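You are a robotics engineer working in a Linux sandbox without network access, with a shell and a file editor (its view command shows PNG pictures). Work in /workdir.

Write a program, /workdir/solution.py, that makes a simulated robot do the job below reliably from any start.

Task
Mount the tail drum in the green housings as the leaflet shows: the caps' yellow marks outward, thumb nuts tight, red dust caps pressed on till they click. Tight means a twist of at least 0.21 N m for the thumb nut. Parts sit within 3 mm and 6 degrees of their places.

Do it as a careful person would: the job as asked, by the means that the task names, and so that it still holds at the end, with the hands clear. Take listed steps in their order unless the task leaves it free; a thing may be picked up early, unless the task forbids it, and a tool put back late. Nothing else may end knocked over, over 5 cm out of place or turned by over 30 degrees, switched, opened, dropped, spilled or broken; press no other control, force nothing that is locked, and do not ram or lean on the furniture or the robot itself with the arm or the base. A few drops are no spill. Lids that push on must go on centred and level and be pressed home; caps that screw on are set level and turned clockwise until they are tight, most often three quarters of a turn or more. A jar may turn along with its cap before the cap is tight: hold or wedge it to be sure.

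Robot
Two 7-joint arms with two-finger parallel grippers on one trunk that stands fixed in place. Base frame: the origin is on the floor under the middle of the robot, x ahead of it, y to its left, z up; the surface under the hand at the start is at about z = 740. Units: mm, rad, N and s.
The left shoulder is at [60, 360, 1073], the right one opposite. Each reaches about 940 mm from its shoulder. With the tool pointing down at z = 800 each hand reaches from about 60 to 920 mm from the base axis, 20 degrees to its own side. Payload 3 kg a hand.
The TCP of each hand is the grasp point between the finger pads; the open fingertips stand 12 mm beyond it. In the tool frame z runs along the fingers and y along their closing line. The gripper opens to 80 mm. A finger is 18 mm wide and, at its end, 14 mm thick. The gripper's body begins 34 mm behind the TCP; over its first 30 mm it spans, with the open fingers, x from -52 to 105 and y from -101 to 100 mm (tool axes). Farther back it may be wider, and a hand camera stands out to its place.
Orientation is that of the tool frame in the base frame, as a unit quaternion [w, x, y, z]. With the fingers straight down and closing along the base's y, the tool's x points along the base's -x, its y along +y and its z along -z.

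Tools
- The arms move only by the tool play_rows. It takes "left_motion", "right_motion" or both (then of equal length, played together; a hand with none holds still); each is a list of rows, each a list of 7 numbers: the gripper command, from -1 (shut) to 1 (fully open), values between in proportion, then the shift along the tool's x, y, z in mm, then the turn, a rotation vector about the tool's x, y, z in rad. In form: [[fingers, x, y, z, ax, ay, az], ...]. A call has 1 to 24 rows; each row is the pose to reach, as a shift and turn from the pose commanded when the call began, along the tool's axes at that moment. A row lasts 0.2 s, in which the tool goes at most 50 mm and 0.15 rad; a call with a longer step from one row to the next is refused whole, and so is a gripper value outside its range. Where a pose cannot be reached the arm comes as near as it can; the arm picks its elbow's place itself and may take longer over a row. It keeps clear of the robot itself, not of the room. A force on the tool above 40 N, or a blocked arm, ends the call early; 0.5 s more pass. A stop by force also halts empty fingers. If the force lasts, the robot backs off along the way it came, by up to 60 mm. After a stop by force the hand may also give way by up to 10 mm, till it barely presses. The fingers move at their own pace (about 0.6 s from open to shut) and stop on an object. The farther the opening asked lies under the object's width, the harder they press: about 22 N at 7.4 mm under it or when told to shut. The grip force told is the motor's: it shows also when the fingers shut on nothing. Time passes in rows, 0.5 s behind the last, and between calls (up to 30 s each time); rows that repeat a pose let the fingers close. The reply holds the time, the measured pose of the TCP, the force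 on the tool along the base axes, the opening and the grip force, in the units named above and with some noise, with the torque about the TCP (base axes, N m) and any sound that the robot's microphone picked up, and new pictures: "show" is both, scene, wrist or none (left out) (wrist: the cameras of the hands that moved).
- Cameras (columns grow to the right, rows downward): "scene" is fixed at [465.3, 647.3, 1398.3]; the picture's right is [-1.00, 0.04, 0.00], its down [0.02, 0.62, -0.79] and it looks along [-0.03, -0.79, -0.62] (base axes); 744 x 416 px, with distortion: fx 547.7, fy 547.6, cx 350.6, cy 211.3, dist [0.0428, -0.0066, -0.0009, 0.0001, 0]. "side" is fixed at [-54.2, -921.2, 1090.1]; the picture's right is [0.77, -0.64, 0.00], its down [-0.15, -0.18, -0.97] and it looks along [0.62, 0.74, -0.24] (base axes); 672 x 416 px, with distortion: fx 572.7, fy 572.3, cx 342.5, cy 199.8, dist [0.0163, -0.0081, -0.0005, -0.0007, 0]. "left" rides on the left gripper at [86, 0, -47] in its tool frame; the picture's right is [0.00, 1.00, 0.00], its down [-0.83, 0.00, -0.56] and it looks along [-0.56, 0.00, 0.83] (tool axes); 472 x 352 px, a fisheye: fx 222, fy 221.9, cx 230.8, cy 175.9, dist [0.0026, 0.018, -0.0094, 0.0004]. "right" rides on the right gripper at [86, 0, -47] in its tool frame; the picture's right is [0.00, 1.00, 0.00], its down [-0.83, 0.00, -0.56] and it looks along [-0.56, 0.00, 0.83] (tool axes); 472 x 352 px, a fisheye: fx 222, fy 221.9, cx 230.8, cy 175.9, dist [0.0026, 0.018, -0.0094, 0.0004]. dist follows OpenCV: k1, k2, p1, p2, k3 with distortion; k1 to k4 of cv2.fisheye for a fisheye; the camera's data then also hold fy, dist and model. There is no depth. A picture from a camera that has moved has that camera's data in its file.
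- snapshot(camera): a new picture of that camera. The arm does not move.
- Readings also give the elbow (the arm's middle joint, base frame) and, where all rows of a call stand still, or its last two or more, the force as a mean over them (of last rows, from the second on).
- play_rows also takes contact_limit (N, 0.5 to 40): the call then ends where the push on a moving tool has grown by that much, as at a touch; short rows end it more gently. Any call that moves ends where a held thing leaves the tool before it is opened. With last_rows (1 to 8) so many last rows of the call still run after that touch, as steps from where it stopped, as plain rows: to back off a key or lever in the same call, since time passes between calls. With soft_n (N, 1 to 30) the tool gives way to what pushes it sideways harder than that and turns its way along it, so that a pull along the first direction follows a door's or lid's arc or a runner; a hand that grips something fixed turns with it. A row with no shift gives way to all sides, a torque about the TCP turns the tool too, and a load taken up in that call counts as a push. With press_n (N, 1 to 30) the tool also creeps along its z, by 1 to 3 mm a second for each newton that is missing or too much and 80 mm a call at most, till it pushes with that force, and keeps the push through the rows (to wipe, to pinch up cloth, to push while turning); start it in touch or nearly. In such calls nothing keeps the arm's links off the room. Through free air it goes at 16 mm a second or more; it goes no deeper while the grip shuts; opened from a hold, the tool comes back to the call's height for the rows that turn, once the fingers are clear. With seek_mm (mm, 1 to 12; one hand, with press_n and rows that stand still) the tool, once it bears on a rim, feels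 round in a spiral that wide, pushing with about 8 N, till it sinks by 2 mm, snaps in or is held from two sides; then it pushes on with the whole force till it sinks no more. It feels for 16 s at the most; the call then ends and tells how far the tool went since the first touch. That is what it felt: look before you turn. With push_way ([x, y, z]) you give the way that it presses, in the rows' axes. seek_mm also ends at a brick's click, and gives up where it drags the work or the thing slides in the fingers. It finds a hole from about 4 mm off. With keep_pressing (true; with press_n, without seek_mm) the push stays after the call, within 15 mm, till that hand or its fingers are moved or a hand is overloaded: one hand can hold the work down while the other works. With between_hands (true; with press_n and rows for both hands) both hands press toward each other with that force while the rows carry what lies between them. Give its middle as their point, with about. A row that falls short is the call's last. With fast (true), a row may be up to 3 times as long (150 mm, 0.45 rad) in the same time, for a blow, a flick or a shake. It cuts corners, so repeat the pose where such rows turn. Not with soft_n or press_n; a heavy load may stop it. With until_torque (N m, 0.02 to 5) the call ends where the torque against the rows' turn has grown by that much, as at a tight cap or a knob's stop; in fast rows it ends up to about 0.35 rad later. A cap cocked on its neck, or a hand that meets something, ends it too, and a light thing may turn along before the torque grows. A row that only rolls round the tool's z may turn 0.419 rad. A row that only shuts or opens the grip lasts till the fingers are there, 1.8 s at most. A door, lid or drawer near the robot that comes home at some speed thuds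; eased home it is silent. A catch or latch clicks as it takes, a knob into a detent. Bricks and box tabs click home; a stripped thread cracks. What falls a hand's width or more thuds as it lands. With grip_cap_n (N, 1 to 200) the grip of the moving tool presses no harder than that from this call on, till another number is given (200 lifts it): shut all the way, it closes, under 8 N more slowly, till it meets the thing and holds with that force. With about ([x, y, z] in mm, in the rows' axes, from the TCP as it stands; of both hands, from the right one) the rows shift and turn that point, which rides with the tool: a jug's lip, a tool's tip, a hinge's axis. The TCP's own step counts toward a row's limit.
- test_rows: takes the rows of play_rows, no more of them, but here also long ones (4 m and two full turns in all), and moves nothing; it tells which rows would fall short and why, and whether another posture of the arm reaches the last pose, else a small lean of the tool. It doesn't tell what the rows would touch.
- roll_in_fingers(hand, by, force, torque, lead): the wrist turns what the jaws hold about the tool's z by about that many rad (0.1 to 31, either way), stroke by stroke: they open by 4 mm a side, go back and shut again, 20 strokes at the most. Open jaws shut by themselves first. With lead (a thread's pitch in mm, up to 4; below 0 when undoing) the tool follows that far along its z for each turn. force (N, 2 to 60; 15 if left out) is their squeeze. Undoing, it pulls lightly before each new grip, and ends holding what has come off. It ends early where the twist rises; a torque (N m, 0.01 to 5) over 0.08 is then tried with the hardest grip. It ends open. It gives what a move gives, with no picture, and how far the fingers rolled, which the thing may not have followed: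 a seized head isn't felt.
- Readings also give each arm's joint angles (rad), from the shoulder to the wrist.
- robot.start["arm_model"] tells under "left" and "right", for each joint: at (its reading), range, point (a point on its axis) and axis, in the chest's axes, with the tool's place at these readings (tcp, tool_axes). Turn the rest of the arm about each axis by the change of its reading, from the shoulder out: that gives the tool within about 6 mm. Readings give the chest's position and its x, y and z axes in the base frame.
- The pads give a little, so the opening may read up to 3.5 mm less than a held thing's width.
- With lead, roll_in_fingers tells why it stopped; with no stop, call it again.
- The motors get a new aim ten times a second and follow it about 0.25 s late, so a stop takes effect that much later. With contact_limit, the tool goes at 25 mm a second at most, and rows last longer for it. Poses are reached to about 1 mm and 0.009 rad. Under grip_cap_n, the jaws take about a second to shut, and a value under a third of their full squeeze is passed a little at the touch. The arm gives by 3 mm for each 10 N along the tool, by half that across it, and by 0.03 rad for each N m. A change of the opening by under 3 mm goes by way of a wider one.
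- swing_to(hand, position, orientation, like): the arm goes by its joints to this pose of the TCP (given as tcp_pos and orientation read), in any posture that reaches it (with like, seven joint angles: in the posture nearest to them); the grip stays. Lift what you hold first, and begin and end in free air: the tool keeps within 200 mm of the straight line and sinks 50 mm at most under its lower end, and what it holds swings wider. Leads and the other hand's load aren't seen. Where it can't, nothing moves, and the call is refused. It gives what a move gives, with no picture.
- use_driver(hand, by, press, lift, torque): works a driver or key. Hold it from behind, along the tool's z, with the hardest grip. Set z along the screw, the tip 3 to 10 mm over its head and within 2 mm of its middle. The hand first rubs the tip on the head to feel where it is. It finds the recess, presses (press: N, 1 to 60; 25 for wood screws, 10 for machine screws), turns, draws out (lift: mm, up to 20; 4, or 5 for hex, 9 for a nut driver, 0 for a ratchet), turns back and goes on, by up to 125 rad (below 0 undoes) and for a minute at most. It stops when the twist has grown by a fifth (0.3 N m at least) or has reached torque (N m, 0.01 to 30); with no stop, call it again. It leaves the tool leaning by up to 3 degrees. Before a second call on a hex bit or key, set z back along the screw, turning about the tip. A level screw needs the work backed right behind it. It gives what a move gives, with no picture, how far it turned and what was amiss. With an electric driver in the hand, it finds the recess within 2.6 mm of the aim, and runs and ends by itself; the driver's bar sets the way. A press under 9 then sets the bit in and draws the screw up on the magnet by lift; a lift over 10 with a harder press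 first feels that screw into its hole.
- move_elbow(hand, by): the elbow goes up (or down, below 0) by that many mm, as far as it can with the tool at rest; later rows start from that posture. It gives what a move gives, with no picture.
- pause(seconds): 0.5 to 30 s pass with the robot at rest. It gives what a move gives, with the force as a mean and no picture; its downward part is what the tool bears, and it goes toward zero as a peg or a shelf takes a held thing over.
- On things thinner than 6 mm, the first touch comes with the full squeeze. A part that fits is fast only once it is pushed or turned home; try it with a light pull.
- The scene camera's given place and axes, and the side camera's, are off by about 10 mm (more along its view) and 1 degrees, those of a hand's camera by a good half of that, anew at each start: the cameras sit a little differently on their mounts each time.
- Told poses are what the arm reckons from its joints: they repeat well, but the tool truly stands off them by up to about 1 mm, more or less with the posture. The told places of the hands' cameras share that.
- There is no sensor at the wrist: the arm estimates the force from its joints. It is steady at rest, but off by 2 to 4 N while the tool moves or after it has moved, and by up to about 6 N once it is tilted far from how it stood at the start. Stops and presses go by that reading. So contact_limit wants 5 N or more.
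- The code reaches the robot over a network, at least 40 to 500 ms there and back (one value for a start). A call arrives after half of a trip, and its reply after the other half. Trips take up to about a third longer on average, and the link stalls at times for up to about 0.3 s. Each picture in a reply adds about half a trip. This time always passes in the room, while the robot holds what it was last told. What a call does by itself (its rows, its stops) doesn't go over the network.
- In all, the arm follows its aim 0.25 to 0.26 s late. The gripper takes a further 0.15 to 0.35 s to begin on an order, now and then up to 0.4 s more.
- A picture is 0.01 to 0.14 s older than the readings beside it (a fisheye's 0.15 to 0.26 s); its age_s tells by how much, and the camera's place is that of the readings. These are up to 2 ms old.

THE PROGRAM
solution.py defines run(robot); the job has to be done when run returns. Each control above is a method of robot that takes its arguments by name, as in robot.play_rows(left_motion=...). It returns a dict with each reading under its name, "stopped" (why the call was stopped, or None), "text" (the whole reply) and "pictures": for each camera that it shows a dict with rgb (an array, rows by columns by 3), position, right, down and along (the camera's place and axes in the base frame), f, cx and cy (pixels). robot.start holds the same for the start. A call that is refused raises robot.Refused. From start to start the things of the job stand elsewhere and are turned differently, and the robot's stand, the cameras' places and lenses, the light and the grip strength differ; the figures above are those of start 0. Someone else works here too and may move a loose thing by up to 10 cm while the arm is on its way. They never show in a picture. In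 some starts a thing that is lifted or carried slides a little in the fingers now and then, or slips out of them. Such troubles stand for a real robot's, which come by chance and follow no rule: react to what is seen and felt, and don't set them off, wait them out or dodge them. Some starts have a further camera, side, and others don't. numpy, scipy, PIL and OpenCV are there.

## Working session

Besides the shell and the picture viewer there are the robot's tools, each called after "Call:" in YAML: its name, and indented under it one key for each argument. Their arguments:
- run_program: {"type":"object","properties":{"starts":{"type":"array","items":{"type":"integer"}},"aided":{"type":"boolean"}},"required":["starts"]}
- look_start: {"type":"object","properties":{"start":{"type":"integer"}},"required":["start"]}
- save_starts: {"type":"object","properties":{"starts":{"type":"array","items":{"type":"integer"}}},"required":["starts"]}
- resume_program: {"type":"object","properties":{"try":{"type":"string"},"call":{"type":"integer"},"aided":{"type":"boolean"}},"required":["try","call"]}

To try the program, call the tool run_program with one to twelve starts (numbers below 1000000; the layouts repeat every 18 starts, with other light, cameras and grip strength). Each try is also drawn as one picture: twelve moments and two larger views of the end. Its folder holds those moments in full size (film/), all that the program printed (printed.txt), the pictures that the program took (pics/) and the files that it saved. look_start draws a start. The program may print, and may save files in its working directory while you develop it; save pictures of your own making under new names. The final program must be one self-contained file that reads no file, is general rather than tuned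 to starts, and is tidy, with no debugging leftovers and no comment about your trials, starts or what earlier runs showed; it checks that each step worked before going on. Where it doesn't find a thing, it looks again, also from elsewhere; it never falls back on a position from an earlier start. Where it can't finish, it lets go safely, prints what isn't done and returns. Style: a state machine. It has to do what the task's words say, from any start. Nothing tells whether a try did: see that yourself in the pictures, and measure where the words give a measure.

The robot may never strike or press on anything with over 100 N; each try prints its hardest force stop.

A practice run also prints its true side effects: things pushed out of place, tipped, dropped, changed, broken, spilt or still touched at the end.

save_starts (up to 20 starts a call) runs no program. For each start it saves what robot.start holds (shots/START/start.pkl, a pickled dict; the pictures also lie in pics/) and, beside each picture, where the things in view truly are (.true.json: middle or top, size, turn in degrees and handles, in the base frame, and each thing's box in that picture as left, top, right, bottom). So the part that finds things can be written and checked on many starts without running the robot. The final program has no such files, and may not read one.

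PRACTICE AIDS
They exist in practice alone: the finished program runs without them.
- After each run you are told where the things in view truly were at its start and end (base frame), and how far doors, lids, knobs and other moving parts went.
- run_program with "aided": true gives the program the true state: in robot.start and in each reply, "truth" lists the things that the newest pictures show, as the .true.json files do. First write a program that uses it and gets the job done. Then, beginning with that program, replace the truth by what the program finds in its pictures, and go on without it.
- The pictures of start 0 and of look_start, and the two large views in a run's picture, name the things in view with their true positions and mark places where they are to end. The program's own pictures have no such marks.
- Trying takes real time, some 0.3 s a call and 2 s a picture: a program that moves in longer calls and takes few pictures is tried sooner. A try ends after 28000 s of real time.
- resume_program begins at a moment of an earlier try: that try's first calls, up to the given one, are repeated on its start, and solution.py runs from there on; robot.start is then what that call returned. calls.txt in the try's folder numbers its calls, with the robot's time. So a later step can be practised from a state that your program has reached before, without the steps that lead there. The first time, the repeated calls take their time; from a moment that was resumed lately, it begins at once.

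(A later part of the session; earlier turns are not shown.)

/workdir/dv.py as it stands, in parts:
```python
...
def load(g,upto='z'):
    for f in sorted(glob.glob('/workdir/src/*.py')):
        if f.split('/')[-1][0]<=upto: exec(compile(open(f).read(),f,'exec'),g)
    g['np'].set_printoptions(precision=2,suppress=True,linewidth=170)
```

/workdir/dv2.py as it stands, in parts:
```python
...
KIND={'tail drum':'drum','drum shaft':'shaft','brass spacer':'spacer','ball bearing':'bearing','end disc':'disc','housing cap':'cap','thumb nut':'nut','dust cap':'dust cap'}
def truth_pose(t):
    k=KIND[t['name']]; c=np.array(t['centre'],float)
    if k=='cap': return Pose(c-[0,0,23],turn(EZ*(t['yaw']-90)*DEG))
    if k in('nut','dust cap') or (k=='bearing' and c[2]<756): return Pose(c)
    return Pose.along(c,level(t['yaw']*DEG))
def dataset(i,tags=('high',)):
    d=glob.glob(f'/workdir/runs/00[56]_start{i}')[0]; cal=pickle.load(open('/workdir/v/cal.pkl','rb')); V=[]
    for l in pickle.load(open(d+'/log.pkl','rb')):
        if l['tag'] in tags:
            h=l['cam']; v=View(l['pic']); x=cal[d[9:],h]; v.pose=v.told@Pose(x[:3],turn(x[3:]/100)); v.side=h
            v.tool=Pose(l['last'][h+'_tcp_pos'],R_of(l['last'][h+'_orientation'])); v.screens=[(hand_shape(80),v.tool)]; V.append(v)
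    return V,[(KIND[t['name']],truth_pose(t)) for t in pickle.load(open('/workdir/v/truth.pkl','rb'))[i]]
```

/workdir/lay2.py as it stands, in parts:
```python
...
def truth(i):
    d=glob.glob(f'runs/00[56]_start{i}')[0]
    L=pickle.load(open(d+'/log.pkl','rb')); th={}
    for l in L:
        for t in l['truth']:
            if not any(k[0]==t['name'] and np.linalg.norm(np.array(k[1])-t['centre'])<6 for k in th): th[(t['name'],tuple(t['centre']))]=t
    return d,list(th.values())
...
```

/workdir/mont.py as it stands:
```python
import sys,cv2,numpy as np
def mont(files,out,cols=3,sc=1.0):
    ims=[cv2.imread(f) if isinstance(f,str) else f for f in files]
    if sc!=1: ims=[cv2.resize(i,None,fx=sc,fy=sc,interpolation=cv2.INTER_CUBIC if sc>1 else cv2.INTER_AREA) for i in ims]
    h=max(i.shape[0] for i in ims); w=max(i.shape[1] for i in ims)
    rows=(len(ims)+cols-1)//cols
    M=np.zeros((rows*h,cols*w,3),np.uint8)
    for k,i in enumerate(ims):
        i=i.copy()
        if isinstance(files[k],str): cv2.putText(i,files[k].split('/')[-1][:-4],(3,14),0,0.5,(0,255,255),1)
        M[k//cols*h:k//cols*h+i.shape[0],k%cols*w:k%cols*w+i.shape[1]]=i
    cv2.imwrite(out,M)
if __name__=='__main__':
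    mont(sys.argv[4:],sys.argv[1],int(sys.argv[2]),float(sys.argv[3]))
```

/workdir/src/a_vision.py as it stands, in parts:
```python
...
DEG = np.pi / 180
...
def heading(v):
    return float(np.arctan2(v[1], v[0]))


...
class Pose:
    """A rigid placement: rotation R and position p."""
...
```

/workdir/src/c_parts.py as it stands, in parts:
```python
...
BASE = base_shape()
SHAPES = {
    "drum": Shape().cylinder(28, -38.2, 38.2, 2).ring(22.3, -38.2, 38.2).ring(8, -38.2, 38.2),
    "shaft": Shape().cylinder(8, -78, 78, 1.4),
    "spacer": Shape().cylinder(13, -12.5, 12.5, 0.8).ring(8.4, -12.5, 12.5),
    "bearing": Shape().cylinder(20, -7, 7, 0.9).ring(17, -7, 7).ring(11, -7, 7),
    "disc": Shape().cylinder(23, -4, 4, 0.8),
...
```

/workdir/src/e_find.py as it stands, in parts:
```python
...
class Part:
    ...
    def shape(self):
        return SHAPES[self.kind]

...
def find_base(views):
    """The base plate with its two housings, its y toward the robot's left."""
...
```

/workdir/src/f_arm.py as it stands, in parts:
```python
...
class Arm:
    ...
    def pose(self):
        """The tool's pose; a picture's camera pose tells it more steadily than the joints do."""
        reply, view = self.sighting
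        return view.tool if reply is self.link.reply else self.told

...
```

```bash
cd /workdir; cat src/d_calib.py src/e_find.py src/f_arm.py
```

```text
# ---------------------------------------------------------------- how a camera really sits

GRAIN_CELL = 0.7


def wood_grain(view, grid):
    """The bench's fine pattern as seen from above, and where the view shows bare wood."""
    pixels = view.project(grid)
    rgb = sample(view.rgb, pixels, cv2.INTER_CUBIC).clip(0) + 1
    grey, soft = rgb.sum(2), cv2.GaussianBlur(rgb, (0, 0), 2)
    fine = cv2.GaussianBlur(grey, (0, 0), 1.0) / cv2.GaussianBlur(grey, (0, 0), 4) - 1
    red, yellow = soft[..., 0] / soft[..., 1], soft[..., 1] / soft[..., 2]
    bare = (red > 1.05) & (red < 1.8) & (yellow > 1.2) & (yellow < 2.6) & (np.abs(fine) < 0.08)
    bare &= view.inside(pixels) & (np.linalg.norm(grid - view.pose.p, axis=-1) < 280)
    bare = cv2.erode(bare.astype(np.uint8), np.ones((7, 7)))
    return fine * bare, bare


def match_peak(scores):
    """The place of a clear peak in a map of scores, from the map's middle, or None."""
    _, top, _, (x, y) = cv2.minMaxLoc(scores)
    if top < 0.55 or min(x, y) == 0 or max(x, y) == len(scores) - 1:
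        return None
    s = scores[y - 1:y + 2, x - 1:x + 2]
    mixed = (s[0, 0] + s[2, 2] - s[0, 2] - s[2, 0]) / 4
    curvature = [[s[1, 0] + s[1, 2] - 2 * top, mixed], [mixed, s[0, 1] + s[2, 1] - 2 * top]]
    fine = np.linalg.lstsq(curvature, [(s[1, 0] - s[1, 2]) / 2, (s[0, 1] - s[2, 1]) / 2], rcond=None)[0]
    return None if np.abs(fine).max() > 1 else np.array([x, y]) - len(scores) // 2 + fine


def grain_tracks(views, centre, reach):
    """Patches of wood that several views show: lists of (view number, ray)."""
    cells, half = 520, 16
    steps = (np.arange(cells) - cells / 2) * GRAIN_CELL
    grid = np.stack([*np.meshgrid(centre[0] + steps, centre[1] + steps), np.full((cells, cells), BENCH)], -1)
    grains, bares = zip(*[wood_grain(view, grid) for view in views])
    whole = [cv2.boxFilter(bare.astype(np.float32), -1, (2 * half + 1,) * 2) > 0.97 for bare in bares]
    wide, tracks = half + reach, []
    for y, x in itertools.product(range(wide + 1, cells - wide - 1, 22), repeat=2):
        seeing = sorted((k for k in range(len(views)) if whole[k][y, x]),
                        key=lambda k: norm(views[k].pose.p - grid[y, x]))
        spots = [(k, grid[y, x]) for k in seeing[:1]]
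        for k in seeing[1:]:
            patch = grains[seeing[0]][y - half:y + half + 1, x - half:x + half + 1]
            around = grains[k][y - wide:y + wide + 1, x - wide:x + wide + 1]
            shift = match_peak(cv2.matchTemplate(around, patch, cv2.TM_CCOEFF_NORMED))
            if shift is not None:
                spots.append((k, grid[y, x] + GRAIN_CELL * np.append(shift, 0)))
        if len(spots) > 1:
            tracks.append([(k, views[k].rays(views[k].project(spot))) for k, spot in spots])
    return tracks


def mount_error(views, centre):
    """The camera's true pose in its told one, from how the wood moves between views, or None."""
    scale, guess = np.repeat([1, 0.01], 3), np.zeros(6)
    for reach, jitter in ((30, False), (8, False), (4, True)):
        tracks = grain_tracks(views, centre, reach)
        if len(tracks) < 25:
            return None
        track = np.array([n for n, spots in enumerate(tracks) for _ in spots])
        source = np.array([k for spots in tracks for k, _ in spots])
        rays = np.array([ray for spots in tracks for _, ray in spots])

        def misfit(x):
            spots, nearness = np.zeros((len(rays), 2)), np.zeros((len(rays), 1))
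            for k, view in enumerate(views):
                camera = view.told @ Pose().nudged(x[:6] * scale)
                if jitter:
                    camera = camera.nudged(x[6 * k + 6:6 * k + 12] * scale)
                hits = on_plane(camera, rays[source == k], BENCH)
                spots[source == k] = hits[:, :2]
                nearness[source == k] = 200 / np.linalg.norm(hits - camera.p, axis=1, keepdims=True)
            means = np.stack([np.bincount(track, column) for column in spots.T], 1) / np.bincount(track)[:, None]
            return np.concatenate([((spots - means[track]) * nearness / (0.15 if jitter else 0.4)).ravel(),
                                   x[:6] / np.repeat([8, 1.5], 3),
                                   (x[6:].reshape(-1, 6) / np.repeat([0.3, 0.15], 3)).ravel()])

        start = np.concatenate([guess, np.zeros(6 * len(views) * jitter)])
        best = least_squares(misfit, start, loss="cauchy" if jitter else "soft_l1", f_scale=1.5, max_nfev=30)
        guess = best.x[:6]
        error = Pose().nudged(guess * scale)
        for view in views:
            view.pose = view.told @ error
    well_seen = np.sum(np.bincount(source) >= 10) >= 4
    return error if well_seen and np.median(np.abs(best.fun[:2 * len(rays)])) < 1.5 else None


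# ---------------------------------------------------------------- finding things

COUNTS = {"drum": 1, "shaft": 1, "spacer": 2, "bearing": 2, "disc": 2, "cap": 2, "nut": 4, "dust cap": 2}
TINTS = {"drum": "black", "shaft": "grey", "spacer": "brass", "bearing": "steel", "disc": "blue",
         "cap": "green", "nut": "brass", "dust cap": "red"}
# How a part can rest: the height of its origin over the bench, and whether its z is upright.
RESTS = {
    "drum": ((28, False), (46.5, False)),
    "shaft": ((28, False), (8, False)),
    "spacer": ((13, False), (12.5, True)),
    "bearing": ((20, False), (7, True)),
    "disc": ((40, False), (4, True)),
    "cap": ((0, True),),
    "nut": ((7.5, True),),
    "dust cap": ((8, True),),
}
CELL = 3.0
FAN = np.array([level(angle)[:2] for angle in np.arange(20) * np.pi / 10])


@dataclass(eq=False)
class Part:
    """A part of the kit where it was last seen."""
    kind: str
    pose: Pose
    merit: float = 1.0

    @property
    def shape(self):
        return SHAPES[self.kind]

    @property
    def upright(self):
        return abs(self.pose.axis[2]) > 0.7


def resting(kind, spot, height, upright, yaw):
    place = [spot[0], spot[1], BENCH + height]
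    return Pose(place, turn(yaw * EZ)) if upright else Pose.along(place, level(yaw))


def floor_grid(centre, half):
    xs, ys = (c + np.arange(-h, h + 1, CELL) for c, h in zip(centre, half))
    return np.stack([*np.meshgrid(xs, ys, indexing="ij"), np.full((len(xs), len(ys)), BENCH)], -1)


def plan_view(views, points, tints):
    """The tints at the points as the views agree on them, the nearer views counting more."""
    total, weights = np.zeros((*points.shape[:-1], len(tints))), np.full(points.shape[:-1], 1e-3)
    for view in views:
        pixels = view.project(points)
        weight = sample(view.clear, pixels) * (250 / np.linalg.norm(points - view.pose.p, axis=-1).clip(200)) ** 4
        total += weight[..., None] * np.stack([sample(view.tints[tint], pixels) for tint in tints], -1)
        weights += weight
    return np.moveaxis(total / weights[..., None], -1, 0).astype(np.float32)


def best_views(views, point, count=4):
    """The nearest views that show this place."""
    around = point + np.array([[0, 0, 0], [12, 0, 0], [-12, 0, 0], [0, 12, 0], [0, -12, 0]])
    showing = [view for view in views if sample(view.clear, view.project(around)).mean() > 0.7]
    showing.sort(key=lambda view: norm(view.pose.p - point))
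    return [view for view in showing[:count] if norm(view.pose.p - point) < 1.6 * norm(showing[0].pose.p - point)]


def outline(pixels, margin):
    """Evenly spread points on the convex outline of each set of pixels, moved out by the margin."""
    corners = np.take_along_axis(pixels, (pixels @ FAN.T).argmax(1)[..., None], 1) + margin * FAN
    corners = np.concatenate([corners, corners[:, :1]], 1)
    run = np.linalg.norm(np.diff(corners, axis=1, prepend=corners[:, :1]), axis=-1).cumsum(1)
    lanes = 2 * np.arange(len(pixels))[:, None]
    known, wanted = (run / run[:, -1:] + lanes).ravel(), np.arange(0.5, 40) / 40 + lanes
    return np.stack([np.interp(wanted, known, corners[..., k].ravel()) for k in (0, 1)], -1)


def colour_match(kind, poses, views):
    """For each pose: how much more of the part's colour lies in its outline than round it, and the wood round it."""
    points = np.array([pose(SHAPES[kind].core) for pose in poses])
    sums = np.zeros((5, len(poses)))
    for view in views:
        pixels = view.project(points)
        around = outline(pixels, 1.5 + 3 * view.focal[0] / norm(view.pose.p - poses[0].p))
        inner, outer = sample(view.clear, pixels), sample(view.clear, around)
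        own = view.tints[TINTS[kind]]
        sums += [(sample(own, pixels) * inner).sum(1), inner.sum(1), (sample(own, around) * outer).sum(1),
                 (sample(view.tints["wood"], around) * outer).sum(1), outer.sum(1)]
    return sums[0] / (sums[1] + 3) - sums[2] / (sums[4] + 1), sums[3] / (sums[4] + 1)


def has_yaw(kind, upright):
    return kind == "cap" or not upright


def footprint_peaks(kind, rest, grid, views):
    """Places and yaws at which the part's footprint matches its colour in the plan view, the best first."""
    own = plan_view(views, grid + EZ * (rest[0] or FLANGE), [TINTS[kind]])[0]
    shape = SHAPES[kind]
    reach = CELL * (np.abs(shape.core).max() // CELL + 6)
    window = floor_grid((0, 0), (reach, reach)) + EZ * (rest[0] or FLANGE - 3)
    yaws, scores = np.arange(0, 180, 7.5) * DEG if has_yaw(kind, rest[1]) else [0.0], []
    for yaw in yaws:
        gap = shape.gap(resting(kind, (0, 0), *rest, yaw).inv(window))
        inner, outer = ramp(gap, 1.5, -1.5), ramp(gap, 2, 5) * ramp(gap, 14, 11)
        scores.append(cv2.filter2D(own, -1, (inner / inner.sum() - outer / outer.sum()).astype(np.float32)))
    score, turned = np.max(scores, 0), np.argmax(scores, 0)
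    peaks = map(tuple, np.argwhere((score == ndimage.maximum_filter(score, 9)) & (score > 0.12)))
    return [(grid[peak], yaws[turned[peak]]) for peak in sorted(peaks, key=lambda peak: -score[peak])]


def slide_onto(kind, rest, spot, yaw, views):
    """The resting pose near this spot and yaw whose outline best holds the part's colour."""
    yaws = (0, -1, 1) if has_yaw(kind, rest[1]) else (0,)
    moves = np.array(list(itertools.product((0, -1, 1), (0, -1, 1), yaws))) * [3, 3, 8 * DEG]
    state = np.array([spot[0], spot[1], yaw])
    for share in (1, 0.7, 0.5, 0.3):
        trials = state + moves * share
        poses = [resting(kind, trial, *rest, trial[2]) for trial in trials]
        contrast, wood = colour_match(kind, poses, views)
        best = contrast.argmax()
        state = trials[best]
    return poses[best], contrast[best] * ramp(wood[best], 0, 0.6)


def marks_outward(pose, views):
    """The cap's pose, turned end for end if its yellow marks are on the other side."""
    strip = np.array([[x, 13.7, FLANGE] for x in (-54, -46, -38, -30, 30, 38, 46, 54)])
    options = [pose, Pose(pose.p, pose.R @ turn(np.pi * EZ))]
    return max(options, key=lambda option: plan_view(views, option(strip), ["brass"]).mean())


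def fit_resting(kind, guess, views, off=3.0):
    """Fits a part that rests at a known height."""
    upright = abs(guess.axis[2]) > 0.7
    if kind == "cap":
        guess = marks_outward(guess, views)
    swing = 0.01 if upright and kind != "cap" else 2.5 * off
    return fit(SHAPES[kind], guess, views, [off, off, 0.4, 0.3, 0.3, swing])


def appraise(kind, guess, views, off=3.0):
    """The part as fitted near the guess, with a merit from its colour and its edges."""
    result = fit_resting(kind, guess, views, off)
    contrast, wood = colour_match(kind, [result.pose], views)
    return Part(kind, result.pose, float(np.sqrt(max(contrast[0], 0) * ramp(wood[0], 0, 0.6)) * result.support))


def find_parts(kind, views, centre, half, ignore=lambda spot: False):
    """Parts of one kind in a rectangle of the bench, the likeliest first."""
    grid, found = floor_grid(centre, half), []
    for rest in RESTS[kind]:
        trials = []
        for spot, yaw in [peak for peak in footprint_peaks(kind, rest, grid, views) if not ignore(peak[0])][:24]:
            near = best_views(views, spot + EZ * rest[0])
            if near:
                trials.append((*slide_onto(kind, rest, spot, yaw, near), yaw, near))
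        for pose, colour, yaw, near in sorted(trials, key=lambda trial: -trial[1])[:2 * COUNTS[kind] + 4]:
            if colour > 0.1:
                guesses = [pose]
                if kind in ("spacer", "bearing") and not rest[1]:
                    guesses += [slide_onto(kind, rest, pose.p, yaw + k * 36 * DEG, near)[0] for k in range(1, 5)]
                found += [appraise(kind, guess, near) for guess in guesses]
    return distinct(found)


def distinct(parts):
    """The parts without the poorer of any two that would fill the same room."""
    kept = []
    for part in sorted(parts, key=lambda part: -part.merit):
        points = part.pose(part.shape.core)
        if not any(np.mean(other.shape.gap(other.pose.inv(points)) < 3) > 0.2 for other in kept):
            kept.append(part)
    return kept


def find_base(views):
    """The base plate with its two housings, its y toward the robot's left."""
    grid = floor_grid((550, 0), (400, 500))
    green, grey = plan_view(views, grid + EZ * (AXIS_HEIGHT - 8), ["green", "grey"])
    kernel_grid, best = floor_grid((0, 0), (120, 120)), (0, None)
    for yaw in np.arange(-88, 90, 4) * DEG:
        x, y, _ = np.abs(np.moveaxis(kernel_grid @ turn(yaw * EZ), -1, 0))
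        housings, plate = (x < 58) & (np.abs(y - HOUSING_Y) < 16), (x < 45) & (y < 35)
        score = (cv2.filter2D(green, -1, housings.astype(np.float32) / housings.sum())
                 * cv2.filter2D(grey, -1, plate.astype(np.float32) / plate.sum()))
        if score.max() > best[0]:
            best = score.max(), Pose(grid.reshape(-1, 3)[score.argmax()] + EZ * AXIS_HEIGHT, turn(yaw * EZ))
    if best[0] < 0.3:
        return None
    near = best_views(views, best[1].p, 6)
    return fit(BASE, best[1], near, [6, 6, 0.5, 0.2, 0.2, 4], reaches=(8, 6, 4, 3, 2, 1.5))


# ---------------------------------------------------------------- the arms

DOWN = np.diag([-1.0, 1.0, -1.0])
CRUISE = BENCH + 170        # height of the tool between places


class Trouble(Exception):
    """A step did not work out."""


def down(yaw, pitch=0.0, roll=0.0):
    """A tool pointing down; with no yaw its camera is on the robot's side."""
    return turn(yaw * EZ) @ turn(pitch * EY) @ turn(roll * EX) @ DOWN


def between(start, goal, step=45.0, angle=0.14):
    """Poses on the straight way to the goal, one for each row."""
    shift, spin = goal.p - start.p, rotvec_of(goal.R @ start.R.T)
    count = int(max(norm(shift) / step, norm(spin) / angle)) + 1
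    return [start.nudged(np.concatenate([shift, spin]) * k / count) for k in range(1, count + 1)]


class Link:
    """The line to the robot, and its latest reply."""

    def __init__(self, robot):
        self.robot, self.reply = robot, robot.start

    def call(self, control, **arguments):
        try:
            self.reply = getattr(self.robot, control)(**arguments)
        except self.robot.Refused as refusal:
            raise Trouble(f"the robot refused a move: {refusal}") from None
        return self.reply

    def play(self, paths, look=False, **options):
        """Takes each arm through its poses, together; gives the arms' views at the end if asked."""
        count = max(map(len, paths.values())) + 2 * look
        paths = {arm: path + path[-1:] * (count - len(path)) for arm, path in paths.items()}
        origins = {arm: arm.pose for arm in paths}
        for first in range(0, count, 24):
            motions = {f"{arm.side}_motion": arm.rows(origins[arm], path[first:first + 24])
                       for arm, path in paths.items()}
            show = {"show": "wrist"} if look and first + 24 >= count else {}
            self.call("play_rows", **motions, **show, **options)
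            if self.reply["stopped"]:
                break
            origins = {arm: path[first:first + 24][-1] for arm, path in paths.items()}
        return [arm.look() for arm in paths] if look else None


class Arm:
    """One arm with its gripper and camera."""

    def __init__(self, link, side):
        self.link, self.side = link, side
        self.sign = 1 if side == "left" else -1
        chest = Pose(link.reply["chest position"], np.array(link.reply["chest axes"]).T)
        self.shoulder = chest([60, 360 * self.sign, 0])
        self.grip = 1.0
        self.mounts, self.camera_error = [], Pose()
        self.sighting = None, None

    def reading(self, name):
        return self.link.reply[f"{self.side}_{name}"]

    @property
    def told(self):
        return Pose(self.reading("tcp_pos"), Rotation.from_quat(np.roll(self.reading("orientation"), -1)).as_matrix())

    @property
    def pose(self):
        """The tool's pose; a picture's camera pose tells it more steadily than the joints do."""
        reply, view = self.sighting
        return view.tool if reply is self.link.reply else self.told

    @property
    def width(self):
        return self.reading("gripper_width")

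    @property
    def mount(self):
        """The camera's told pose in the tool's axes."""
        turns = Rotation.from_matrix([mount.R for mount in self.mounts])
        return Pose(np.mean([mount.p for mount in self.mounts], 0), turns.mean().as_matrix())

    def look(self):
        """The view from where the hand is now."""
        reply = self.link.reply
        if self.sighting[0] is not reply:
            pictures = reply.get("pictures") or {}
            if self.side not in pictures:
                pictures = self.link.robot.snapshot(camera=self.side)["pictures"]
            view = View(pictures[self.side])
            if len(self.mounts) < 24:
                self.mounts.append(self.told.inv @ view.told)
            view.pose, view.tool = view.told @ self.camera_error, view.told @ self.mount.inv
            view.screens = [(hand_shape(self.width), view.tool)]
            self.sighting = reply, view
        return self.sighting[1]

    def rows(self, origin, poses):
        steps = [origin.inv @ pose for pose in poses]
        return [[float(x) for x in (self.grip, *step.p, *rotvec_of(step.R))] for step in steps]

    def spare_yaw(self, tool):
        """The tool's yaw, counted from the middle of the range that the wrist has at this place."""
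        return wrap(heading(-tool.R[:, 0]) - heading(tool.p - self.shoulder) + self.sign * 45 * DEG)

    def way(self, start, goal, step=45.0):
        """Poses on a straight line to the goal, turning the way round that the wrist allows."""
        yaws = [heading(-tool.R[:, 0]) for tool in (start, goal)]
        swing = (self.spare_yaw(goal) - self.spare_yaw(start)
                 + wrap(heading(goal.p - self.shoulder) - heading(start.p - self.shoulder)))
        first, last = (turn(-yaw * EZ) @ tool.R for yaw, tool in zip(yaws, (start, goal)))
        lean = rotvec_of(last @ first.T)
        count = int(max(norm(goal.p - start.p) / step, (abs(swing) + norm(lean)) / 0.14)) + 1
        return [Pose(start.p + (goal.p - start.p) * share, turn((yaws[0] + swing * share) * EZ) @ turn(lean * share) @ first)
                for share in np.arange(1, count + 1) / count]

    def route(self, goal, height=CRUISE, step=45.0):
        """Poses that go up to a safe height, across and down to the goal."""
        start = self.pose
        rise = start.shifted(EZ * max(0, height - start.p[2]))
        above = goal.shifted(EZ * max(0, height - goal.p[2]))
        path = between(start, rise, step) if height > start.p[2] + 2 else []
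        path += self.way(path[-1] if path else start, above, step)
        return path + (between(above, goal, step) if height > goal.p[2] else [])

    def play(self, path, look=False, **options):
        views = self.link.play({self: path}, look, **options)
        return views[0] if look else None

    def move(self, goal, step=45.0, look=False, **options):
        return self.play(between(self.pose, goal, step), look, **options)

    def travel(self, goal, height=CRUISE, look=False, step=45.0):
        return self.play(self.route(goal, height, step), look)

    def set_opening(self, opening):
        self.grip = float(np.clip(opening / 40 - 1, -1, 1))

    def fingers(self, opening, look=False):
        """Opens or shuts the fingers with the tool at rest."""
        self.set_opening(opening)
        return self.play([self.pose] * 2, look)
```

```bash
cd /workdir; cat hook.py exp0.py exp1.py build.py sh.py dv.py dv2.py; ls runs; ls start0/pics
```

```text
# ---- development hooks
import pickle, time, traceback
np.set_printoptions(precision=2,suppress=True,linewidth=170)
LOG={'views':[],'notes':[],'calls':0}
def pz(p): return (p.p.copy(),p.R.copy())
_look=Arm.look
def look(self):
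    new=self.sighting[0] is not self.link.reply
    v=_look(self)
    if new:
        v.n=len(LOG['views'])
        LOG['views'].append(dict(side=self.side,call=LOG['calls'],jpg=cv2.imencode('.png',v.rgb.astype(np.uint8))[1],told=pz(v.told),pose=pz(v.pose),tool=pz(v.tool),width=self.width,focal=v.focal,centre=v.centre,dist=v.dist))
    return v
Arm.look=look
_call=Link.call
def call(self,control,**a):
    r=_call(self,control,**a); LOG['calls']+=1
    extra=[l for l in r['text'].split('\n') if l and not l.startswith(('left_','right_','time_s','chest','left joints','right joints','pictures'))]
    if r['stopped'] or extra: print('   [%d t%.0f]'%(LOG['calls'],r['time_s']),control,r['stopped'] or '',[e[:200] for e in extra if not r['stopped'] or r['stopped'] not in e])
    return r
Link.call=call
_fit=fit
def fit(shape,guess,views,*a,**k):
    f=_fit(shape,guess,views,*a,**k)
    name=[n for n,s in SHAPES.items() if s is shape] or ['base' if shape is BASE else '?']
    if LOG.get('on',True): LOG['notes'].append((name[0],[getattr(v,'n',-1) for v in views],pz(guess),pz(f.pose),f.support,f.count))
    return f
def save(): pickle.dump(LOG,open('log.pkl','wb'))
def truth_of(link,name,near=None):
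    T=[t for t in LOG['truth'] if t['name']==name]
    t=min(T,key=lambda t:norm(np.array(t['centre'][:2])-near)) if near is not None else T[0]
    return Pose.along(t['centre'],level(t['yaw']*DEG))
def calibrate(link,arms,x=450,y=260):
    views={a:[] for a in arms}
    for yaw,pitch,dx,dy in ((50,18,50,-45),(50,0,-50,45),(-20,15,-35,-60),(-20,0,35,60),(-95,18,-65,0),(-95,0,65,0),(-165,15,0,65),(-165,0,0,-65)):
        for a,v in zip(arms,link.play({a:a.route(Pose([x+dx,a.sign*(y+dy),BENCH+135],down(a.sign*yaw*DEG,pitch*DEG)),0) for a in arms},look=True)): views[a].append(v)
    for a in arms:
        a.camera_error=mount_error(views[a],[x,a.sign*y]); print(a.side,a.camera_error.p,a.mount.p)
def pick(arm,kind,guess,width,toward,lift=0):
    ax=guess.axis*np.sign(guess.axis@toward); yaw=heading(-ax)
    arm.set_opening(min(80,width+24))
    R=down(yaw)
    v1=arm.travel(Pose(guess.p+[0,0,85]-25*R[:,0],R),look=True)
    f=fit(SHAPES[kind],guess,[v1],[3,3,.1,.1,.1,4])
    v2=arm.move(Pose(f.pose.p+[0,0,width/2+18],R),look=True)
    f=fit(SHAPES[kind],f.pose,[v1,v2],[3,3,.1,.1,.1,4])
    ax=f.pose.axis*np.sign(f.pose.axis@toward)
    arm.move(Pose(f.pose.p+[0,0,lift],down(heading(-ax))),step=20,contact_limit=12)
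    t0=arm.pose
    v=arm.fingers(0,look=True)
    held=v.tool.inv@f.pose
    print('pick',kind,f.pose.p,'%.2f'%f.support,'w',arm.width,'held',held.p,held.axis)
    held=Pose.along([held.p[0],0,held.p[2]],[1,0,held.axis[2]/held.axis[0]])
    v=arm.move(arm.pose.shifted([0,0,60]),step=20,look=True)
    return inhand(arm,kind,held,v)
def inhand(arm,kind,held,v,screens=()):
    f=fit(SHAPES[kind],v.tool@held,[v],[1,.5,1,.1,2,.5],v.tool.R,screens)
    h=v.tool.inv@f.pose; print('   in hand',arm.side,kind,h.p,h.axis/DEG,'%.2f'%f.support,f.count)
    return h
def main(robot):
    link=Link(robot); L,R=arms=Arm(link,'left'),Arm(link,'right')
    LOG['truth']=robot.start['truth']
    link.play({a:a.route(Pose([450,a.sign*260,950],DOWN),0) for a in arms})
    calibrate(link,arms)
    R.travel(Pose([400,-380,1000],DOWN))
    drum=pick(L,'drum',truth_of(link,'tail drum'),56,EY,2)
    L.travel(Pose([450,250,1000],DOWN))
    shaft=pick(R,'shaft',truth_of(link,'drum shaft'),16,EY,2)
    C=np.array([480,0,1020.])
    R.travel(Pose([350,-200,1020],down(np.pi)),height=950)
    vl=L.travel(Pose(C,down(0,0,-90*DEG)),look=True)
    print('L',L.pose.p,L.reading('joint angles'),L.reading('elbow'),L.reading('ft_force'))
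    drum=inhand(L,'drum',drum,vl)
    vr=R.travel(Pose([350,-100,1020],down(np.pi,0,-90*DEG)),look=True)
    print('R',R.pose.p,R.pose.R[:,2],R.reading('joint angles'),R.reading('elbow'),R.reading('ft_force'))
    shaft=inhand(R,'shaft',shaft,vr)
    for x in (-125,-80,-50,-30,0,50):
        for y in (0,):
            st=R.pose.inv@Pose(C+[x,y,0],R.pose.R)
            print(x,y,robot.test_rows(right_motion=[[-1,*map(float,st.p),0,0,0]])['text'][:300])
    def aim(gap):
        D=L.pose@drum; ax=D.axis*np.sign(D.axis[0]); S=R.pose@shaft; sa=S.axis*np.sign(S.axis[0])
        Q=turn_between(sa,ax)
        return Pose(D.p-ax*(38+78+gap)+Q@(R.pose.p-S.p),Q@R.pose.R),ax
    for k in range(2):
        vr=R.move(aim(8)[0],step=25,look=True); vl=L.look()
        drum=inhand(L,'drum',drum,vl); shaft=inhand(R,'shaft',shaft,vr)
        S=R.pose@shaft; D=L.pose@drum
        f=fit(SHAPES['shaft'],S,[vl],[2,2,2,.1,.5,.5]); print('shaft by L-R',f.pose.p-S.p,f.support,f.count)
        f2=fit(SHAPES['drum'],D,[vr],[2,2,2,.1,.5,.5]); print('drum by R-L',f2.pose.p-D.p,f2.support,f2.count,'err',aim(8)[0].p-R.pose.p)
    goal,ax=aim(-55)
    off=(f.pose.p-S.p); off[0]=0
    R.move(aim(4)[0].shifted(-off))
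    print('F',R.reading('ft_force'),L.reading('ft_force'))
    vr=R.move(R.pose.shifted(ax*59),step=3,look=True,contact_limit=12); vl=L.look()
    print('F',R.reading('ft_force'),L.reading('ft_force'),R.pose.p)
    drum=inhand(L,'drum',drum,vl); shaft=inhand(R,'shaft',shaft,vr)
    R.fingers(40,look=True); L.look(); print('F',R.reading('ft_force'),L.reading('ft_force'))
    R.move(R.pose@Pose([0,0,-80]),look=True); vl=L.look()
    drum=inhand(L,'drum',drum,vl)
    robot.snapshot(camera='scene'); robot.snapshot(camera='side')
    S=D
    for p in (10,14,18,22,26,30):
        vl=L.move(Pose(C,down(0,-p*DEG,-90*DEG)),look=True); print(p,L.pose.R[:,0],L.reading('ft_force'))
def run(robot):
    try: main(robot)
    except Exception: traceback.print_exc(file=__import__('sys').stdout)
    save()
import glob,sys
# build.py [extra dev files...]  -> solution.py ; 'final' leaves the dev hooks out
args=sys.argv[1:]
upto='z'
if args and len(args[0])==1: upto=args.pop(0)
s=''.join(open(f).read() for f in sorted(glob.glob('/workdir/src/*.py')) if f.split('/')[-1][0]<=upto)
for a in args: s+='\n\n'+open(a).read()
open('/workdir/solution.py','w').write(s); compile(s,'solution.py','exec'); print(len(s.splitlines()),'lines')
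from dv import *; load(globals()); exec(open('/workdir/dv2.py').read())
a=sys.argv
if len(a)==2:
    L,V=loadrun(a[1]); print(' '.join('%d%s%d:%s'%(v.n,v.side[0],v.call,'+'.join(sorted({n[0][:4] for n in L['notes'] if v.n in n[1]}))) for v in V))
else: show(a[1],eval(a[2]),int(a[3]) if len(a)>3 else 3,int(a[4]) if len(a)>4 else 460,float(a[5]) if len(a)>5 else None)
# dev helpers
import pickle,sys,time,glob
def load(g,upto='z'):
    for f in sorted(glob.glob('/workdir/src/*.py')):
        if f.split('/')[-1][0]<=upto: exec(compile(open(f).read(),f,'exec'),g)
    g['np'].set_printoptions(precision=2,suppress=True,linewidth=170)
from mont import mont
def R_of(q): return Rotation.from_quat([q[1],q[2],q[3],q[0]]).as_matrix()
def overlay(view,items,zoom=None,size=420,gam=0.8):
    """items: (shape,pose); zoom: (centre3d, half mm)"""
    im=(255*(view.rgb/255)**gam).astype(np.uint8)[:,:,::-1]
    if zoom is not None:
        c=view.project(zoom[0]); h=zoom[1]*222/norm(np.array(zoom[0])-view.pose.p); s=size/(2*h); o=c-h; W=H=size
    else: s=size/352; o=np.zeros(2); W,H=int(472*s),size
    im=cv2.warpAffine(im,np.array([[s,0,-o[0]*s],[0,s,-o[1]*s]]),(W,H),flags=cv2.INTER_CUBIC)
    for k,(sh,po) in enumerate(items):
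        P,_=shown_edges(sh,po,view)
        for q in (view.project(P)-o)*s: cv2.circle(im,(int(q[0]*8),int(q[1]*8)),7,[(255,255,0),(255,0,255),(0,255,0),(0,0,255)][k%4],-1,cv2.LINE_AA,3)
    return im
def views0():
    sys.path.insert(0,'/workdir')
    V,_=pickle.load(open('/workdir/v/views0.pkl','rb')); out=[]
    for v in V:
        w=View(v.pic); w.pose=Pose(v.p,v.R); out.append(w)
    return out
def shapefit(make,p0,guess,views,spread,axes=np.eye(3),step=0.2,rounds=4):
    """fit shape parameters together with the pose (dev)"""
    p=np.array(p0,float); pose=guess
    for r in range(rounds):
        pose=fit(make(*p),pose if r else guess,views,spread,axes).pose
        sh=make(*p); J=[];O=[];T=[]
        from scipy.spatial import cKDTree
        for v in views:
            P,Tn=shown_edges(sh,pose,v)
            if len(P)<8: continue
            n,o,s=seek_edges(v,P,Tn,2.5); px=v.project(P); cols=[]
            for k in range(len(p)):
                q=p.copy(); q[k]+=0.02; P2,_=shown_edges(make(*q),pose,v)
                d,i=cKDTree(P2).query(P); cols.append(np.where(d<0.1,((v.project(P2[i])-px)*n).sum(1)/0.02,0))
            pull=np.stack([((v.project(P+0.1*e)-px)*n).sum(1) for e in np.eye(3)],1)*10
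            J.append(np.hstack([np.array(cols).T,pull@axes,np.cross(P-pose.p,pull)@axes*DEG])); O.append(o); T.append(np.tanh(s/.06)**2)
        J=np.vstack(J);O=np.concatenate(O);T=np.concatenate(T); x=np.zeros(J.shape[1])
        pr=np.diag(np.concatenate([np.full(len(p),.3),10/np.array(spread,float)**2]))
        for _ in range(5):
            w=T/(1+((O-J@x)/.8)**2)**2; x=np.linalg.solve(J.T*w@J+pr,J.T*w@O)
        p+=x[:len(p)]
    f=fit(make(*p),pose,views,spread,axes)
    return p,f
def loadrun(d):
    d=d if '/' in d else glob.glob('/workdir/runs/'+d)[-1]
    L=pickle.load(open(d+'/log.pkl','rb')); V=[]
    for n,l in enumerate(L['views']):
        v=View.__new__(View); v.rgb=cv2.imdecode(l['jpg'],1).astype(np.float32); v.n=n; v.side=l['side']; v.call=l['call']; v.width=l['width']
        v.told,v.pose,v.tool=Pose(*l['told']),Pose(*l['pose']),Pose(*l['tool']); v.focal,v.centre,v.dist=l['focal'],l['centre'],l['dist']
        v.screens=[(hand_shape(l['width']),v.tool)]; V.append(v)
    return L,V
def shape_of(n): return BASE if n=='base' else SHAPES.get(n)
def show(d,idx,cols=3,size=460,zoom=None):
    L,V=loadrun(d); ims=[]
    for i in idx:
        i%=len(V)
        N=[n for n in L['notes'] if i in n[1] and shape_of(n[0])]
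        last={}
        for n in N: last[n[0],tuple((n[3][0]/15).round())]=n
        items=[(shape_of(n[0]),Pose(*n[3])) for n in last.values()]
        im=overlay(V[i],items,(items[-1][1].p,zoom) if zoom and items else None,size)
        cv2.putText(im,f'{i} {V[i].side[0]} c{V[i].call} '+' '.join('%s %.2f'%(n[0],n[4]) for n in last.values()),(3,14),0,0.45,(0,255,255),1); ims.append(im)
    mont(ims,'/workdir/v/a.png',cols)
KIND={'tail drum':'drum','drum shaft':'shaft','brass spacer':'spacer','ball bearing':'bearing','end disc':'disc','housing cap':'cap','thumb nut':'nut','dust cap':'dust cap'}
def truth_pose(t):
    k=KIND[t['name']]; c=np.array(t['centre'],float)
    if k=='cap': return Pose(c-[0,0,23],turn(EZ*(t['yaw']-90)*DEG))
    if k in('nut','dust cap') or (k=='bearing' and c[2]<756): return Pose(c)
    return Pose.along(c,level(t['yaw']*DEG))
def dataset(i,tags=('high',)):
    d=glob.glob(f'/workdir/runs/00[56]_start{i}')[0]; cal=pickle.load(open('/workdir/v/cal.pkl','rb')); V=[]
    for l in pickle.load(open(d+'/log.pkl','rb')):
        if l['tag'] in tags:
            h=l['cam']; v=View(l['pic']); x=cal[d[9:],h]; v.pose=v.told@Pose(x[:3],turn(x[3:]/100)); v.side=h
            v.tool=Pose(l['last'][h+'_tcp_pos'],R_of(l['last'][h+'_orientation'])); v.screens=[(hand_shape(80),v.tool)]; V.append(v)
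    return V,[(KIND[t['name']],truth_pose(t)) for t in pickle.load(open('/workdir/v/truth.pkl','rb'))[i]]
002_start0
003_start0
004_start0
005_start0
005_start1
005_start2
005_start3
005_start4
005_start5
005_start6
005_start7
005_start8
006_start10
006_start11
006_start12
006_start13
006_start14
006_start15
006_start16
006_start17
006_start9
007_start0
008_start0
008_start1
008_start16
008_start3
000_left.json
000_left.png
000_right.json
000_right.png
000_scene.json
000_scene.png
000_side.json
000_side.png
```

View /workdir/start0/pics/000_scene.png

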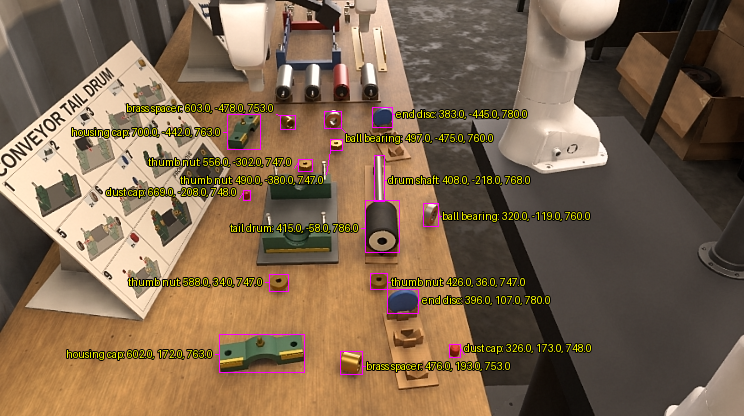

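```bash
cd /workdir; cat td.py; cat runs/007_start0/printed.txt | head -80; python -c "
import pickle
T=pickle.load(open('v/truth.pkl','rb'))
for t in T[0]: print(t)
"
```

```text
from dv import *; load(globals()); exec(open('dv2.py').read())
ims=[]
for i in eval(sys.argv[1]):
    V,T=dataset(i); t=time.time()
    b=find_base(V); out=[]
    ign=lambda s:(np.abs(b.pose.inv(s)[:2])<[70,115]).all()
    P=distinct([p for k in COUNTS for p in find_parts(k,V,(b.pose.p[0]-70,b.pose.p[1]),(300,480),ign)])
    for k in COUNTS:
        tr=[p for kk,p in T if kk==k]; good=[];bad=[]
        for p in P:
            if p.kind==k:
                q=min(tr,key=lambda q:norm(q.p-p.pose.p)); e=norm(q.p-p.pose.p)
                a=np.degrees(np.arccos(min(1,abs(q.R[:,0]@p.pose.R[:,0] if k=='cap' else q.axis@p.pose.axis))))
                if k=='cap' and q.R[:,1]@p.pose.R[:,1]<0: a=180-a
                (good if e<7 else bad).append((p.merit,e,a))
        def im(pose,txt):
            v=(best_views(V,pose.p) or V)[0]; m=overlay(v,[(SHAPES[k],pose)],(pose.p,95 if k in('shaft','cap') else 45),200); cv2.putText(m,'%d %s %s'%(i,k,txt),(2,12),0,.42,(0,255,255)); ims.append(m)
        for q in tr:
            if not any(p.kind==k and norm(q.p-p.pose.p)<7 for p in P): im(q,'missed')
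        for p in P:
            if p.kind==k and min(norm(q.p-p.pose.p) for q in tr)>7 and p.merit>0.8*(min(good)[0] if good else .3): im(p.pose,'false %.2f'%p.merit)
            elif p.kind==k and min(norm(q.p-p.pose.p) for q in tr)<7 and p.merit<.3: im(p.pose,'weak %.2f'%p.merit)
        out.append('%s %s%s/%s'%(k[:3],'' if len(good)==len(tr) else 'MISS ','%.2f'%min(good)[0] if good else '-','%.2f'%max(bad)[0] if bad else '-')+''.join(' !%.0fmm%.0fd'%g[1:] for g in good if g[1]>3.5 or g[2]>8))
    print(i,' | '.join(out),'%.0fs'%(time.time()-t))
pickle.dump(ims,open(sys.argv[2],'wb'))
left [ 2.63 -1.11  7.62] [ 85.98   0.05 -47.51]
right [ 0.12 -0.12  2.61] [ 85.56   0.06 -47.99]
pick drum [415.67 -58.27 786.06] 0.55 w 55.8 held [ 0.26 -0.42  1.99] [-1.  0.  0.]
   in hand left drum [1.17 0.23 0.39] [57.3   0.12  0.  ] 0.69 268
pick shaft [ 409.15 -215.72  768.  ] 0.51 w 15.5 held [ 0.12 -0.24  1.97] [-1.  0.  0.]
   in hand right shaft [ 1.52  0.58 -1.39] [57.29 -0.1  -0.34] 0.74 207
L [ 480.3     0.98 1020.46] [0.688, 0.152, -0.307, 2.428, 1.923, 1.405, -1.019] [173.1, 300.2, 1373.0] [-1.2, 2.9, -3.6]
   in hand left drum [1.25 0.19 0.38] [57.3   0.21 -0.03] 0.70 268
R [ 350.35  -97.97 1020.82] [0. 1. 0.] [1.545, -1.634, -1.901, 3.018, -0.461, 0.141, -3.014] [129.9, -676.0, 1027.1] [-0.3, 0.7, -3.5]
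   in hand right shaft [ 1.32  0.37 -1.6 ] [57.3   0.05  0.05] 0.61 207
-125 0 every row is in reach
-80 0 every row is in reach
-50 0 every row is in reach
-30 0 every row is in reach
0 0 every row is in reach
50 0 every row is in reach
   in hand left drum [1.19 0.15 0.36] [57.3   0.22 -0.04] 0.61 268
   in hand right shaft [ 1.38  0.3  -1.59] [57.3   0.06  0.2 ] 0.65 207
shaft by L-R [-3.95  2.23 -0.95] 0.6515525913746631 68
drum by R-L [-0.02 -0.43  0.23] 0.2334908545000392 167 err [1.1  0.17 0.76]
   in hand left drum [1.18 0.15 0.32] [57.3   0.27 -0.06] 0.60 269
   in hand right shaft [ 1.42  0.23 -1.48] [57.3   0.08  0.22] 0.63 208
shaft by L-R [-3.67  3.08 -1.12] 0.6655519891527762 70
drum by R-L [-0.21 -0.02 -0.32] 0.12938913680120834 179 err [-0.65  0.6  -0.51]
F [-1.7, -0.3, -4.7] [-1.9, 2.5, -2.9]
F [0.5, 0.1, -3.1] [-1.4, 1.1, -3.4] [ 416.47   -0.71 1021.44]
   in hand left drum [1.06 0.11 0.31] [57.3   0.18  0.  ] 0.52 268
   in hand right shaft [ 1.54  0.15 -1.4 ] [57.3   0.14 -0.05] 0.12 209
F [0.8, 0.3, -0.3] [-2.3, 1.9, -5.2]
   in hand left drum [1.13 0.13 0.25] [57.3   0.15 -0.01] 0.58 268
10 [-0.98 -0.   -0.17] [-2.6, 2.0, -4.7]
14 [-0.97 -0.   -0.24] [-1.8, 1.7, -4.5]
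18 [-0.95 -0.   -0.31] [-2.8, 1.6, -5.7]
22 [-0.93 -0.   -0.37] [-4.1, 2.3, -4.6]
26 [-0.9   0.01 -0.44] [-1.9, 2.4, -5.8]
30 [-0.86 -0.   -0.5 ] [-2.2, 1.7, -4.6]
{'name': 'tail drum', 'centre': [415.0, -58.0, 786.0], 'size': [76.0, 56.0, 56.0], 'yaw': -93.0, 'tilt': 0, 'foot_top_z': [758.0, 814.0]}
{'name': 'drum shaft', 'centre': [408.0, -218.0, 768.0], 'size': [156.0, 16.0, 16.0], 'yaw': -93.0, 'tilt': 0, 'foot_top_z': [760.0, 776.0]}
{'name': 'brass spacer', 'centre': [476.0, 193.0, 753.0], 'size': [25.0, 26.0, 26.0], 'yaw': -19.0, 'tilt': 0, 'foot_top_z': [740.0, 766.0]}
{'name': 'ball bearing', 'centre': [320.0, -119.0, 760.0], 'size': [14.0, 40.0, 40.0], 'yaw': 147.0, 'tilt': 0, 'foot_top_z': [740.0, 780.0]}
{'name': 'end disc', 'centre': [396.0, 107.0, 780.0], 'size': [8.0, 46.0, 46.0], 'yaw': -85.0, 'tilt': 0, 'foot_top_z': [757.0, 803.0]}
{'name': 'housing cap', 'centre': [602.0, 172.0, 763.0], 'size': [32.0, 116.0, 46.0], 'yaw': 97.0, 'tilt': 0, 'foot_top_z': [740.0, 786.0]}
{'name': 'brass spacer', 'centre': [603.0, -478.0, 753.0], 'size': [25.0, 26.0, 26.0], 'yaw': 124.0, 'tilt': 0, 'foot_top_z': [740.0, 766.0]}
{'name': 'ball bearing', 'centre': [497.0, -475.0, 760.0], 'size': [14.0, 40.0, 40.0], 'yaw': -78.0, 'tilt': 0, 'foot_top_z': [740.0, 780.0]}
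{'name': 'end disc', 'centre': [383.0, -445.0, 780.0], 'size': [8.0, 46.0, 46.0], 'yaw': -77.0, 'tilt': 0, 'foot_top_z': [757.0, 803.0]}
{'name': 'housing cap', 'centre': [700.0, -442.0, 763.0], 'size': [32.0, 116.0, 46.0], 'yaw': 166.0, 'tilt': 0, 'foot_top_z': [740.0, 786.0]}
{'name': 'dust cap', 'centre': [326.0, 173.0, 748.0], 'size': [14.0, 14.0, 16.0], 'yaw': 107.0, 'tilt': 0, 'foot_top_z': [740.0, 756.0]}
{'name': 'thumb nut', 'centre': [426.0, 36.0, 747.0], 'size': [28.0, 28.0, 15.0], 'yaw': -176.0, 'tilt': 0, 'foot_top_z': [740.0, 755.0]}
{'name': 'thumb nut', 'centre': [588.0, 34.0, 747.0], 'size': [28.0, 28.0, 15.0], 'yaw': -27.0, 'tilt': 0, 'foot_top_z': [740.0, 755.0]}
{'name': 'dust cap', 'centre': [669.0, -208.0, 748.0], 'size': [14.0, 14.0, 16.0], 'yaw': -77.0, 'tilt': 0, 'foot_top_z': [740.0, 756.0]}
{'name': 'thumb nut', 'centre': [556.0, -302.0, 747.0], 'size': [28.0, 28.0, 15.0], 'yaw': -168.0, 'tilt': 0, 'foot_top_z': [740.0, 755.0]}
{'name': 'thumb nut', 'centre': [490.0, -380.0, 747.0], 'size': [28.0, 28.0, 15.0], 'yaw': 74.0, 'tilt': 0, 'foot_top_z': [740.0, 755.0]}
```

```bash
cd /workdir; cat lay2.py; ls -lt v | head -20; cat exp2.py; cat runs/008_start0/printed.txt | head -30
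```

```text
import pickle,glob,numpy as np
def truth(i):
    d=glob.glob(f'runs/00[56]_start{i}')[0]
    L=pickle.load(open(d+'/log.pkl','rb')); th={}
    for l in L:
        for t in l['truth']:
            if not any(k[0]==t['name'] and np.linalg.norm(np.array(k[1])-t['centre'])<6 for k in th): th[(t['name'],tuple(t['centre']))]=t
    return d,list(th.values())
if __name__=='__main__':
  T={}
  for i in range(18):
    d,th=truth(i); T[i]=th
    s=[t for t in th if t['name']=='drum shaft'][0]
    a=np.array([np.cos(np.radians(s['yaw'])),np.sin(np.radians(s['yaw'])),0]); a*=np.sign(a[1]); b=np.array([a[1],-a[0],0])
    c=np.array(s['centre'])+160*a
    o=[]
    for t in th:
        q=np.array(t['centre'])-c
        if abs(q@b)<95 and -160<q@a<190 and t is not s: o.append('%s(%d,%d z%d y%d)'%(t['name'].split()[-1] if 'cap' not in t['name'] else t['name'][:4],q@b,q@a,t['centre'][2],(t['yaw']-s['yaw']+90)%180-90))
    print(i,len(th),'V',c[:2].round(),s['yaw'],' '.join(o))
  pickle.dump(T,open('v/truth.pkl','wb'))
total 27184
-rw-r--r-- 1 agent agent   490510 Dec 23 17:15 a.png
-rw-r--r-- 1 agent agent   840444 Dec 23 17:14 o1.pkl
-rw-r--r-- 1 agent agent     1147 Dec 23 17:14 o1.txt
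-rw-r--r-- 1 agent agent   360260 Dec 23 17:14 o2.pkl
-rw-r--r-- 1 agent agent     1125 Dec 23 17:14 o2.txt
-rw-r--r-- 1 agent agent     3459 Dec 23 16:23 cal.pkl
-rw-r--r-- 1 agent agent    40498 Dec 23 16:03 truth.pkl
-rw-r--r-- 1 agent agent  2577533 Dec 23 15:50 b.png
-rw-r--r-- 1 agent agent 14484195 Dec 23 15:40 views0.pkl
-rw-r--r-- 1 agent agent  2976940 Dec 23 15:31 scenes2.png
-rw-r--r-- 1 agent agent  3046421 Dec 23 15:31 scenes1.png
-rw-r--r-- 1 agent agent  2993464 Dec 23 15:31 scenes0.png
def main(robot):
    link=Link(robot); L,R=arms=Arm(link,'left'),Arm(link,'right')
    link.play({a:a.route(Pose([450,a.sign*260,950],DOWN),0) for a in arms})
    calibrate(link,arms,430,250)
    for w in (80,30):
        for a in arms: a.set_opening(w)
        link.play({a:[Pose([450,a.sign*250,875],down(a.sign*-165*DEG))]*0+a.route(Pose([430,a.sign*185,875],down(a.sign*-165*DEG)),0)*3 for a in arms},look=True)
def run(robot):
    try: main(robot)
    except Exception: traceback.print_exc(file=__import__('sys').stdout)
    save()
left [ 2.2  -1.12  8.24] [ 85.9    0.02 -47.54]
right [-0.1  -0.45  6.56] [ 85.68   0.03 -48.12]
```

```bash
cd /workdir; cat > plan.py <<'E'
from dv import *; load(globals()); exec(open('dv2.py').read())
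T=pickle.load(open('v/truth.pkl','rb')); ims=[]
import os
if os.path.exists('v/bases.pkl'): B=pickle.load(open('v/bases.pkl','rb'))
else:
    B={}
    for i in range(18):
        V,_=dataset(i); b=find_base(V); B[i]=(b.pose.p,b.pose.R)
    pickle.dump(B,open('v/bases.pkl','wb'))
col={'drum':(40,40,40),'shaft':(150,150,150),'spacer':(0,170,220),'bearing':(120,90,90),'disc':(220,60,0),'cap':(0,130,0),'nut':(0,110,170),'dust cap':(0,0,255)}
s=0.46
for i in range(18):
    im=np.full((int(660*s),int(1060*s),3),255,np.uint8)
    px=lambda p:np.stack([(530-p[...,1])*s,(860-p[...,0])*s],-1).astype(np.int32)
    for sg in (1,-1): cv2.circle(im,tuple(map(int,px(np.array([60,360*sg])))),int(780*s),(200,200,255) if sg>0 else (200,255,200))
    b=Pose(*B[i]); 
    for q in px(b(BASE.cloud)): cv2.circle(im,tuple(map(int,q)),1,(190,210,190),-1)
    for t in T[i]:
        k=KIND[t['name']]; p=truth_pose(t); cv2.fillConvexPoly(im,cv2.convexHull(px(p(SHAPES[k].cloud))),col[k])
    cv2.putText(im,'%d b %d %d %.0f'%(i,*b.p[:2],heading(b.R[:,0])/DEG),(4,14),0,.45,(0,0,0)); cv2.rectangle(im,(0,0),im.shape[1::-1],(0,0,0))
    ims.append(im)
mont(ims,'v/a.png',3)
E
python plan.py
```

```text
(no output)
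```

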